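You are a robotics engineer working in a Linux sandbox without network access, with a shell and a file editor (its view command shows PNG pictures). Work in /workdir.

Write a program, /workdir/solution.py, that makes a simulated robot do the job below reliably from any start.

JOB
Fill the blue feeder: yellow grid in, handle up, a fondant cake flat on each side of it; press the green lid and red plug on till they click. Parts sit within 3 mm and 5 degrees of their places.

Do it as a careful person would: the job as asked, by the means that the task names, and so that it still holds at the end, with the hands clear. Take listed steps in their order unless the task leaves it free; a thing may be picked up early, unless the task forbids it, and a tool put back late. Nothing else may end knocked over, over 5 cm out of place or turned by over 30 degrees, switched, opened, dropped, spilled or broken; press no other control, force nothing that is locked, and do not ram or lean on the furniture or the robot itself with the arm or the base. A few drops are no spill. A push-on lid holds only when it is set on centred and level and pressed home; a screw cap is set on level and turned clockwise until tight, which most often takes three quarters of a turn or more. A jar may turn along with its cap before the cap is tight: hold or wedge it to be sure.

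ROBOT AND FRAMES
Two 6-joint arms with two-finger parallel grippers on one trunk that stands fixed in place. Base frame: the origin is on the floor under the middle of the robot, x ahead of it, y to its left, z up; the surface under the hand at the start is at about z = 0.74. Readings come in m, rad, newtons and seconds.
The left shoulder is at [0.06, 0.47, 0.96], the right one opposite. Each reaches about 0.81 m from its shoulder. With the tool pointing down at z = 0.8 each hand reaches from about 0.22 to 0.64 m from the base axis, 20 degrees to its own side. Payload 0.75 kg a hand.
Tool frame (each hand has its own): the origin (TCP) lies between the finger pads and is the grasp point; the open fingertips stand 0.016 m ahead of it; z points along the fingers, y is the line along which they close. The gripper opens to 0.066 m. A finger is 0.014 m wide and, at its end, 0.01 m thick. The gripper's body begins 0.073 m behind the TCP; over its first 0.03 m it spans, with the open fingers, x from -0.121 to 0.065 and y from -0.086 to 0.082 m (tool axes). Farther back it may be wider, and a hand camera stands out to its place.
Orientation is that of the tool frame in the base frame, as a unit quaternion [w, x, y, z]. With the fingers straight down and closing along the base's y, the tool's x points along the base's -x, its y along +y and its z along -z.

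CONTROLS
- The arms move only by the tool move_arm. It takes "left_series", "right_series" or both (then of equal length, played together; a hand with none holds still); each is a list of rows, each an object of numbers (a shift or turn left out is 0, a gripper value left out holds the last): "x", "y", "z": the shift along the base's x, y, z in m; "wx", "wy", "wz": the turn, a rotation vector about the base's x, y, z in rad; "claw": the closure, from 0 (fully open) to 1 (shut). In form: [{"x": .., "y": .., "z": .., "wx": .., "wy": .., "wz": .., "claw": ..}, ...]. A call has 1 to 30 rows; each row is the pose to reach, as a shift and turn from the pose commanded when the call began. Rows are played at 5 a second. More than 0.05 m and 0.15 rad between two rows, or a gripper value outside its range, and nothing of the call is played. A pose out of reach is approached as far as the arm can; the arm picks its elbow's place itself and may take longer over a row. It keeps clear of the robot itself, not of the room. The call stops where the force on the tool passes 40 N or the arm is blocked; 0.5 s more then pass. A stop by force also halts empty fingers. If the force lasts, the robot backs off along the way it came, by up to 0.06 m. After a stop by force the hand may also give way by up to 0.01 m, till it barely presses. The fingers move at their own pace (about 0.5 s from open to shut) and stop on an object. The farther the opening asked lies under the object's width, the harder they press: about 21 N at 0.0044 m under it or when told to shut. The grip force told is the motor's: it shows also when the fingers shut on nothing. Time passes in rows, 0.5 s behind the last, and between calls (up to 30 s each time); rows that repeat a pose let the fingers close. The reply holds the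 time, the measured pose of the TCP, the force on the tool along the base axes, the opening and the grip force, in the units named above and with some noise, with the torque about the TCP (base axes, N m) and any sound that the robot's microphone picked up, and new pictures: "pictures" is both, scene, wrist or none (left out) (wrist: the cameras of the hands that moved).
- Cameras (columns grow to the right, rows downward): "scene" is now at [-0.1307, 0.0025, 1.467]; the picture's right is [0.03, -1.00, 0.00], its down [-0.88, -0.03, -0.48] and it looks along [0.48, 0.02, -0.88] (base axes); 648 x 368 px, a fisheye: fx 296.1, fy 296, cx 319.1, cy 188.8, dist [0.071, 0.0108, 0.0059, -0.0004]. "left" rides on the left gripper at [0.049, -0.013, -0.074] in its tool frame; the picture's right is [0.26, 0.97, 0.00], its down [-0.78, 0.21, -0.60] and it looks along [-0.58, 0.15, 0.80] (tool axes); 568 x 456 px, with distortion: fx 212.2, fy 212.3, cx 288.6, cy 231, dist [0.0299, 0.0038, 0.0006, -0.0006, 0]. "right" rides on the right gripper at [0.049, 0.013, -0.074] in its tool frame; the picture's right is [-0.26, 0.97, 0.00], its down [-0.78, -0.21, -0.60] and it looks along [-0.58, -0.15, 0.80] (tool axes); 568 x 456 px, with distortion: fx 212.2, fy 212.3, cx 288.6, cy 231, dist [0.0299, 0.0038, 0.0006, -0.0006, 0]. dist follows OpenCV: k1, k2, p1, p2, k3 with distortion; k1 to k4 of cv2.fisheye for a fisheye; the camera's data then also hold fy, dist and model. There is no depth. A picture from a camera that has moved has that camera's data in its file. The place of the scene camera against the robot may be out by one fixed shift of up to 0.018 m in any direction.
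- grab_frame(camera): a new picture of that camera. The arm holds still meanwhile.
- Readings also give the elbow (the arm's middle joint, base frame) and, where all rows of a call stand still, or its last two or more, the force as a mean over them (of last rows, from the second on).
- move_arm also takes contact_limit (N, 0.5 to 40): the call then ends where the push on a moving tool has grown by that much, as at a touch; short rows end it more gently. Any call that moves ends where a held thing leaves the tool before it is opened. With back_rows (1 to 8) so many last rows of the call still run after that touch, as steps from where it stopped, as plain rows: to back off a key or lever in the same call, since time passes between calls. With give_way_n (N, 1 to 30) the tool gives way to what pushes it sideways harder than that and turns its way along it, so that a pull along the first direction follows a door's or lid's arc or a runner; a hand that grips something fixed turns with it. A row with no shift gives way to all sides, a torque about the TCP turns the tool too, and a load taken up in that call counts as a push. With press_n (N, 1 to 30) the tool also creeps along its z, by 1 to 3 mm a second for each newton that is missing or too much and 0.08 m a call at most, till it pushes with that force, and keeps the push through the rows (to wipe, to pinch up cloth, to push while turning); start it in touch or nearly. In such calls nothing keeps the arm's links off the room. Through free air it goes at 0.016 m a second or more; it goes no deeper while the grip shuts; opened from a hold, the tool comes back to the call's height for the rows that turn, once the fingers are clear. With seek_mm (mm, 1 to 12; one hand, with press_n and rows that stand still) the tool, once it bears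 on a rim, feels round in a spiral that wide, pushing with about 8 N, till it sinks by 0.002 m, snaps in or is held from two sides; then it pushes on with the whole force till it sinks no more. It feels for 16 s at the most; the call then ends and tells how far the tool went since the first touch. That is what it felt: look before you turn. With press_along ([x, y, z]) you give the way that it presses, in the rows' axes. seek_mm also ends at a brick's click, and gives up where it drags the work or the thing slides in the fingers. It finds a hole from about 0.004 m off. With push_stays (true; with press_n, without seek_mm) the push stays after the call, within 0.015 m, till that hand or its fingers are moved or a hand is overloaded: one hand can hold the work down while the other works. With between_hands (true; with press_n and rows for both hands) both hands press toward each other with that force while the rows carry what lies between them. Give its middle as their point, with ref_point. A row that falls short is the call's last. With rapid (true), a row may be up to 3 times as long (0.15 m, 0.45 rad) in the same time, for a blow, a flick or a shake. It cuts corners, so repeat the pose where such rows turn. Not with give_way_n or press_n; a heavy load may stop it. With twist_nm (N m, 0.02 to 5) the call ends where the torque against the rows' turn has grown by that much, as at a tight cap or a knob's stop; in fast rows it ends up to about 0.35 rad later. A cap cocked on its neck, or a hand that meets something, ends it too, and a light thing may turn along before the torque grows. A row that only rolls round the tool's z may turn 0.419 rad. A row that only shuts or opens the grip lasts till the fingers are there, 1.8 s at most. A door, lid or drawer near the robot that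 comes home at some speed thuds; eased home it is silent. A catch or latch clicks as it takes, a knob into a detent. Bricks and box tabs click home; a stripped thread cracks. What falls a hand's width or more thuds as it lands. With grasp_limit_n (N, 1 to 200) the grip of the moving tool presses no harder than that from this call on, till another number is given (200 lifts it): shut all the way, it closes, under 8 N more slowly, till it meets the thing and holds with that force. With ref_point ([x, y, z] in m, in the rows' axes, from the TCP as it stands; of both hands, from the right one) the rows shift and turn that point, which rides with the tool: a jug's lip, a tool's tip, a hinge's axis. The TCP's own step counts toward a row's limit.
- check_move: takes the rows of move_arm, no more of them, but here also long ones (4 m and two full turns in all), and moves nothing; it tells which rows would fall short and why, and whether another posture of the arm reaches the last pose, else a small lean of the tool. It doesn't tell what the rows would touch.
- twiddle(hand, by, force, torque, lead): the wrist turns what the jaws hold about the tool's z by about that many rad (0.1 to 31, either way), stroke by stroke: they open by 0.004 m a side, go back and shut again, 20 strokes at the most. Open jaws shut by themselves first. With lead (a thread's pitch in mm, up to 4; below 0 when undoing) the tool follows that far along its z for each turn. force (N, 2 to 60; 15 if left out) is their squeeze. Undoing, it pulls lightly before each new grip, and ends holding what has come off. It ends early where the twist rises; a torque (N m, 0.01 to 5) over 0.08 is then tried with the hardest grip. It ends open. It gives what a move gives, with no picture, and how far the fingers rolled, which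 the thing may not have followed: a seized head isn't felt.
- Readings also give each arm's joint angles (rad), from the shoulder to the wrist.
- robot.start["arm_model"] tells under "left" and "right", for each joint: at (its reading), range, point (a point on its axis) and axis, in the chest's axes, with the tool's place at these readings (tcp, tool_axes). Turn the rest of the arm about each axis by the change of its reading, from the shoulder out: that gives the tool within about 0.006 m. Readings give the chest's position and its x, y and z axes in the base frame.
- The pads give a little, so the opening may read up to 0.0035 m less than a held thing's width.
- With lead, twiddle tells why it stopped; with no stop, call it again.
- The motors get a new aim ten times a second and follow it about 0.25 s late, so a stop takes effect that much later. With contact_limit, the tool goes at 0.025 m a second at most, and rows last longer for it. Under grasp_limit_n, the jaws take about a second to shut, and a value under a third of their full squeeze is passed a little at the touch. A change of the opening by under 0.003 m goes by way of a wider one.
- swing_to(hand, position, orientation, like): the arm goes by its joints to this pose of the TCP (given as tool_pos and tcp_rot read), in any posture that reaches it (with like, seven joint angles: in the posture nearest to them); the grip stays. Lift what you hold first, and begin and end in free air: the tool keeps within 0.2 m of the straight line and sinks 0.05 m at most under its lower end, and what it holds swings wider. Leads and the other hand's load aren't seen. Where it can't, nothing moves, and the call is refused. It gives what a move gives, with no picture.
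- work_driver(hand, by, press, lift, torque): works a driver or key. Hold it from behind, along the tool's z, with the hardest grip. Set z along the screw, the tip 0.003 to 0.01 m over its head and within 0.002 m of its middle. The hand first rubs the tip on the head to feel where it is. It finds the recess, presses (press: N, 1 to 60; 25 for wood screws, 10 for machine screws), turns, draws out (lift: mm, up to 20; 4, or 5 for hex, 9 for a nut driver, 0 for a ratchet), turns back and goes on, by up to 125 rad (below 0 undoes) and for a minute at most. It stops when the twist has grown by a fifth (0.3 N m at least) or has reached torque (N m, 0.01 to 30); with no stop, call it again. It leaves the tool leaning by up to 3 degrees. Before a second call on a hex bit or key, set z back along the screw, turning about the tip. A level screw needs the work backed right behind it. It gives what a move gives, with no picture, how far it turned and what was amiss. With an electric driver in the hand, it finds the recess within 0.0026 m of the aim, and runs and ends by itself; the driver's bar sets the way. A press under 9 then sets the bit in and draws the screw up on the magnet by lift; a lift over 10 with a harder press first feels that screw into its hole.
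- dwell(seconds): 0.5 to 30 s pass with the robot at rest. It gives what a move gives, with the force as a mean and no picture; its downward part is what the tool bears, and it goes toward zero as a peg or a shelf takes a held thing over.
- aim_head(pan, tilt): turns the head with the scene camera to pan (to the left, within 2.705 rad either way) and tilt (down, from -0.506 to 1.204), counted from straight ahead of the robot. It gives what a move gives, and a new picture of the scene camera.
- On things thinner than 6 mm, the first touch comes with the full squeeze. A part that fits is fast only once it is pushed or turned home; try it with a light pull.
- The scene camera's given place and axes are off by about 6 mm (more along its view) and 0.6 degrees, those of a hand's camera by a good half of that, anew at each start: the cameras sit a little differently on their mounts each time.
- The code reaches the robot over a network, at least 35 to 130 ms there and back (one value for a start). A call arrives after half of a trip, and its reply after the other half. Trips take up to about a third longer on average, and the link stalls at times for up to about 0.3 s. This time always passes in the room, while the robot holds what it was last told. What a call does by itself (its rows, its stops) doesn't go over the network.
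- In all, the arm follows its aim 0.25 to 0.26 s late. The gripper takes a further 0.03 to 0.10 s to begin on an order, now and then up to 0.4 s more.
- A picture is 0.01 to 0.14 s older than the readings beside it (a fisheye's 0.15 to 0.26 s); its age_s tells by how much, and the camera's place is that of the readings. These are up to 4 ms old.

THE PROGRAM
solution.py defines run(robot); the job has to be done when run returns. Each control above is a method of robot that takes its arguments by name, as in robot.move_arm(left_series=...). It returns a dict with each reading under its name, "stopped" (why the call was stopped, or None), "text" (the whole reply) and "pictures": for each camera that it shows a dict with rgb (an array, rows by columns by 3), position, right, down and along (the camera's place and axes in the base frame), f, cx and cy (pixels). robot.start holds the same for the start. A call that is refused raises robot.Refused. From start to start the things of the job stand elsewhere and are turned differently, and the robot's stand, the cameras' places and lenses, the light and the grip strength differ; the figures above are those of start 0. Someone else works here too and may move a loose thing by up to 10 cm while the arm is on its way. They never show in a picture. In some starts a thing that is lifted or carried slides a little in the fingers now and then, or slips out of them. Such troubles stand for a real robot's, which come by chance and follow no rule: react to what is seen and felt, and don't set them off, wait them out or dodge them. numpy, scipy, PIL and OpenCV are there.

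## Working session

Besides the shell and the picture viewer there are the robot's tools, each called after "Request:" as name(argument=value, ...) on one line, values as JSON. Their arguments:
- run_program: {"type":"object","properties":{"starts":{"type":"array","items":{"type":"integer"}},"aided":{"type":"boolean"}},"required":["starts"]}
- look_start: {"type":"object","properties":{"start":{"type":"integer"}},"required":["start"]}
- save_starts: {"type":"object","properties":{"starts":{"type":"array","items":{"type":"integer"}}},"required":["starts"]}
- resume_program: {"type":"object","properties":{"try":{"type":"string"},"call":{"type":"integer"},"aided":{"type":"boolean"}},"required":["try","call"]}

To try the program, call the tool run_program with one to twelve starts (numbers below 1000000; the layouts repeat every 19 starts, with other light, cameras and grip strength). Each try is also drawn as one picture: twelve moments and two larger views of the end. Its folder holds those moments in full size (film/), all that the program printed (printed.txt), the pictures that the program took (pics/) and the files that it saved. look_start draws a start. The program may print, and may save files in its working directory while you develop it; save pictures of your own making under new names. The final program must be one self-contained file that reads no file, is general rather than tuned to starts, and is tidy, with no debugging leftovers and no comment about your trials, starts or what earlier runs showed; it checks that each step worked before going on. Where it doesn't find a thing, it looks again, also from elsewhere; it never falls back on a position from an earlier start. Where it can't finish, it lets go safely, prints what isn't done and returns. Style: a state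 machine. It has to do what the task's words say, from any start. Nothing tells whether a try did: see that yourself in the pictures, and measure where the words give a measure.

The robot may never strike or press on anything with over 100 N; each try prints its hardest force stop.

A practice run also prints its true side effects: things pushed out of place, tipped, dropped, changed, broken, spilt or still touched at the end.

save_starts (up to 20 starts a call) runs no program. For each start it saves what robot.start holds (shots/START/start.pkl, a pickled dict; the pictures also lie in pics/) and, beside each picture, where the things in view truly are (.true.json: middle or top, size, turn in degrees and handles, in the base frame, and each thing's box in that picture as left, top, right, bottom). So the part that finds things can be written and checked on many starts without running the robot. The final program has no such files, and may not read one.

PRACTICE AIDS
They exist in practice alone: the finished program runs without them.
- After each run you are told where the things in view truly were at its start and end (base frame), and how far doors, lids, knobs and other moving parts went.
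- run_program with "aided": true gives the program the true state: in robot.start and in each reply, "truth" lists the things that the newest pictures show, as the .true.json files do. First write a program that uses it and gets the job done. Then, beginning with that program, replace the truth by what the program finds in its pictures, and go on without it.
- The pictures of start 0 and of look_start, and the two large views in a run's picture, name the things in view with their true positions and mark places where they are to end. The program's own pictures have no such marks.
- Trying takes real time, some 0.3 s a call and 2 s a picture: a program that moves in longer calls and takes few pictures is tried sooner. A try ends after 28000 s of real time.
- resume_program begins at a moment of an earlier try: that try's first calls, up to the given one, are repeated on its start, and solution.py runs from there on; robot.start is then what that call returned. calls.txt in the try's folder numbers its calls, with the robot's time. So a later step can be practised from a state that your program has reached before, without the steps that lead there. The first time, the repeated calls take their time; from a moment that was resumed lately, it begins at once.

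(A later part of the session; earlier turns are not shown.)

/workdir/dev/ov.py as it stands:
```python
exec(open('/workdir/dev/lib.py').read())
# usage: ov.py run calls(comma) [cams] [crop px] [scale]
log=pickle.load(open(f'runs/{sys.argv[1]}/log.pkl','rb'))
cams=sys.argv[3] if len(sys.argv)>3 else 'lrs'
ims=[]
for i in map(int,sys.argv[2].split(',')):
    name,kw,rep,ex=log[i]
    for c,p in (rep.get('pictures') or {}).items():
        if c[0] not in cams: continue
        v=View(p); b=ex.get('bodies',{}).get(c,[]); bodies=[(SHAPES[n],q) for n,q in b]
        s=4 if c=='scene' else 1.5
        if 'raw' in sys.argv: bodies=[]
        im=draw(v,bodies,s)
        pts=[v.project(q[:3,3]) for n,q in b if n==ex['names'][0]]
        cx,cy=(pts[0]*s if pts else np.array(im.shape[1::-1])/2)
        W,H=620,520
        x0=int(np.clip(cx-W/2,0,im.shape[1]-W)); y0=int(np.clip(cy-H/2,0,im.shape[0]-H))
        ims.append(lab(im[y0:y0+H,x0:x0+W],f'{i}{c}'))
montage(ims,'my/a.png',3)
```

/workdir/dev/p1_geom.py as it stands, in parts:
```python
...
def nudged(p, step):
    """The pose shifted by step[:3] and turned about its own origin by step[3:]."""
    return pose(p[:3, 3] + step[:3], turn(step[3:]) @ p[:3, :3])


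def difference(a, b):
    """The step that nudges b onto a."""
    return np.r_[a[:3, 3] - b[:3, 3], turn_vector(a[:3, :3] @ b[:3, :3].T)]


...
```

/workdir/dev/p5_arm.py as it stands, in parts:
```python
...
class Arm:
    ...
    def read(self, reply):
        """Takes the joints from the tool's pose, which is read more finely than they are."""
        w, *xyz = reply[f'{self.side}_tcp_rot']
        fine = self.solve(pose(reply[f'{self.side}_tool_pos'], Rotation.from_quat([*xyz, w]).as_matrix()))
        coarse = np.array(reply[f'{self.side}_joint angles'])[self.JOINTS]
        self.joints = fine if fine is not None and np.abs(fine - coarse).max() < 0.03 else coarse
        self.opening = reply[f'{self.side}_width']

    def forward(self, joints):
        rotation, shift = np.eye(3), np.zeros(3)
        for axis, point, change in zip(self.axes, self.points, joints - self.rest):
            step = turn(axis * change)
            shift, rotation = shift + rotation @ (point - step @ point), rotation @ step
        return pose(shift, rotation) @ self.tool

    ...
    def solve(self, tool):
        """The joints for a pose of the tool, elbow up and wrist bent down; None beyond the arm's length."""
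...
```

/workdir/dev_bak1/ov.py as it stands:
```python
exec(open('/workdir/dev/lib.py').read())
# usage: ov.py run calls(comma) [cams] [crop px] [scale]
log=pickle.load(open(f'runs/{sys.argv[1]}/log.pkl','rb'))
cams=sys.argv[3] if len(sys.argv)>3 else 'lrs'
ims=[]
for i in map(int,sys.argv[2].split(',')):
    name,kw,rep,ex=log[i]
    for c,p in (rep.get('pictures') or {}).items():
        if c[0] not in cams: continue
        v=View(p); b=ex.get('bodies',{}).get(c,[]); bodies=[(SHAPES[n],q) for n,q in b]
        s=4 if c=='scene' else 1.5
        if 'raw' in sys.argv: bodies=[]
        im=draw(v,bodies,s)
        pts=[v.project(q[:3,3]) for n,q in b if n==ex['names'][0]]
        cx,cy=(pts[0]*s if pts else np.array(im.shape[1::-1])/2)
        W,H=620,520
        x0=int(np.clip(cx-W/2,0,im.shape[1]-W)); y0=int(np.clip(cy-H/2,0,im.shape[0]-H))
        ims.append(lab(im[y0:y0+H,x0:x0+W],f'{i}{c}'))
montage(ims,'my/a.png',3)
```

```bash
cd /workdir; cat > dev/t9.py <<'EOF'
exec(open('/workdir/dev/lib.py').read())
log=pickle.load(open(f'runs/{sys.argv[1]}/log.pkl','rb'))
for side in SIDES:
    arm=Arm(side,log[0][2]); cmd=arm.forward(arm.joints); D=[];T=[];Q=[]
    for name,kw,rep,ex in log[1:]:
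        if 'press_n' in kw or rep['stopped']: break
        rows=kw.get(side+'_series'); arm.read(rep)
        if not rows: continue
        cmd=nudged(cmd,np.array([rows[-1].get(k,0) for k in ('x','y','z','wx','wy','wz')]))
        qc=arm.solve(cmd)
        if qc is None: continue
        here=arm.forward(arm.joints)
        J=np.array([difference(arm.forward(arm.joints+np.eye(6)[j]*1e-5),here)/1e-5 for j in range(6)]).T
        D.append(qc-arm.joints); T.append(J.T@np.r_[rep[side+'_contact_force'],rep[side+'_moment']]); Q.append(arm.joints)
    D,T,Q=map(np.array,(D,T,Q)); print(side,len(D))
    for j in range(6):
        A=np.c_[D[:,j],np.ones(len(D))]; c=np.linalg.lstsq(A,T[:,j],rcond=None)[0]
        print(j,'k %.1f off %.2f resid %.2f  tau sd %.2f'%(c[0],c[1],(A@c-T[:,j]).std(),T[:,j].std()),'lead pct',np.percentile(D[:,j],[2,10,50,90,98])*1e3,'tau pct',np.percentile(T[:,j],[2,10,50,90,98]))
EOF
python3 dev/t9.py 009_start22; python3 dev/t9.py 009_start20
```

```text
left 433
0 k -3.3 off 0.03 resid 0.36  tau sd 0.36 lead pct [-13.62 -12.42  -5.11   6.65   9.92] tau pct [-0.81 -0.37  0.06  0.44  0.69]
1 k -80.2 off -0.32 resid 1.22  tau sd 1.73 lead pct [-37.79 -31.54   3.54  12.8   18.23] tau pct [-2.6  -1.57 -0.82  2.67  4.37]
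2 k -40.4 off -0.59 resid 1.47  tau sd 1.55 lead pct [-29.73 -14.18  -1.95  15.96  26.04] tau pct [-3.57 -1.78 -0.87  1.56  4.04]
3 k 1.3 off 0.07 resid 0.13  tau sd 0.13 lead pct [-31.49 -27.43  11.86  23.25  25.66] tau pct [-0.25 -0.09  0.07  0.23  0.35]
4 k 11.3 off 0.00 resid 0.99  tau sd 1.01 lead pct [-56.25 -43.25 -22.74  -7.85  14.02] tau pct [-3.04 -0.96 -0.24  0.4   2.76]
5 k -1.4 off 0.00 resid 0.03  tau sd 0.04 lead pct [-28.24 -25.21 -13.71  21.39  26.83] tau pct [-0.07 -0.06  0.01  0.06  0.08]
right 156
0 k -16.7 off 0.20 resid 0.70  tau sd 0.70 lead pct [-8.55 -6.01  1.91  7.1   9.15] tau pct [-1.64 -0.47  0.12  1.22  1.9 ]
1 k -44.1 off -0.45 resid 0.74  tau sd 0.89 lead pct [-33.35 -25.83 -14.79   2.87   6.28] tau pct [-2.22 -0.91  0.12  1.13  1.99]
2 k -8.4 off 0.43 resid 1.50  tau sd 1.51 lead pct [-16.35  -6.33   6.07  26.77  30.4 ] tau pct [-2.88 -1.25  0.18  2.65  3.39]
3 k 1.1 off -0.09 resid 0.21  tau sd 0.21 lead pct [-27.12 -17.01  -2.54   8.97  11.79] tau pct [-0.55 -0.4  -0.04  0.14  0.19]
4 k -12.2 off 0.02 resid 1.15  tau sd 1.16 lead pct [-38.7  -35.78 -24.2   -5.27   6.22] tau pct [-2.4  -0.83  0.14  2.06  2.7 ]
5 k -0.0 off 0.00 resid 0.03  tau sd 0.03 lead pct [-13.78 -12.87  -4.28  12.87  29.91] tau pct [-0.05 -0.04  0.    0.04  0.06]
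left 93
0 k -0.6 off 0.09 resid 0.38  tau sd 0.38 lead pct [-12.48 -10.65  -7.71   5.69  10.04] tau pct [-0.6  -0.38  0.07  0.57  0.81]
1 k -88.0 off -0.84 resid 1.61  tau sd 2.04 lead pct [-41.38 -28.25  -7.19   8.94  13.61] tau pct [-3.68 -1.89 -0.61  2.7   3.67]
2 k -26.2 off 0.02 resid 2.01  tau sd 2.04 lead pct [-27.15  -8.96   8.53  18.97  24.63] tau pct [-3.64 -2.37 -0.55  3.38  4.56]
3 k 0.3 off 0.04 resid 0.16  tau sd 0.16 lead pct [-27.26 -21.13  13.37  25.52  27.54] tau pct [-0.29 -0.15  0.05  0.24  0.34]
4 k -4.1 off -0.05 resid 1.35  tau sd 1.36 lead pct [-31.08 -30.02 -23.89   0.06  10.53] tau pct [-1.94 -1.5  -0.12  2.17  3.66]
5 k 0.4 off 0.01 resid 0.04  tau sd 0.04 lead pct [-27.46 -22.31 -13.28  20.46  23.32] tau pct [-0.07 -0.04  0.01  0.05  0.06]
right 39
0 k -36.6 off 0.36 resid 0.44  tau sd 0.44 lead pct [5.89 6.34 7.37 8.73 9.13] tau pct [-0.78 -0.36  0.08  0.61  0.93]
1 k -69.4 off -0.05 resid 0.70  tau sd 0.99 lead pct [-25.69 -17.73   0.62   7.68   9.83] tau pct [-1.92 -0.88 -0.07  1.45  2.19]
2 k -147.8 off 0.30 resid 1.23  tau sd 1.69 lead pct [-6.67 -5.67  0.41  7.43 29.  ] tau pct [-3.08 -2.2   0.03  2.65  3.18]
3 k -1.4 off -0.06 resid 0.13  tau sd 0.13 lead pct [-41.35 -38.85 -32.62  -1.96   5.86] tau pct [-0.33 -0.18 -0.03  0.16  0.25]
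4 k -18.9 off -0.37 resid 1.05  tau sd 1.08 lead pct [-43.54 -39.47 -23.09  -6.13  -4.52] tau pct [-1.78 -1.7   0.08  1.57  2.05]
5 k 0.0 off -0.01 resid 0.04  tau sd 0.04 lead pct [-7.35 -1.64 31.9  43.26 46.27] tau pct [-0.08 -0.07 -0.    0.04  0.08]
```

```bash
cd /workdir; python3 dev/ov.py 009_start20 104,109,126,129,86 lr
```

```text
(no output)
```

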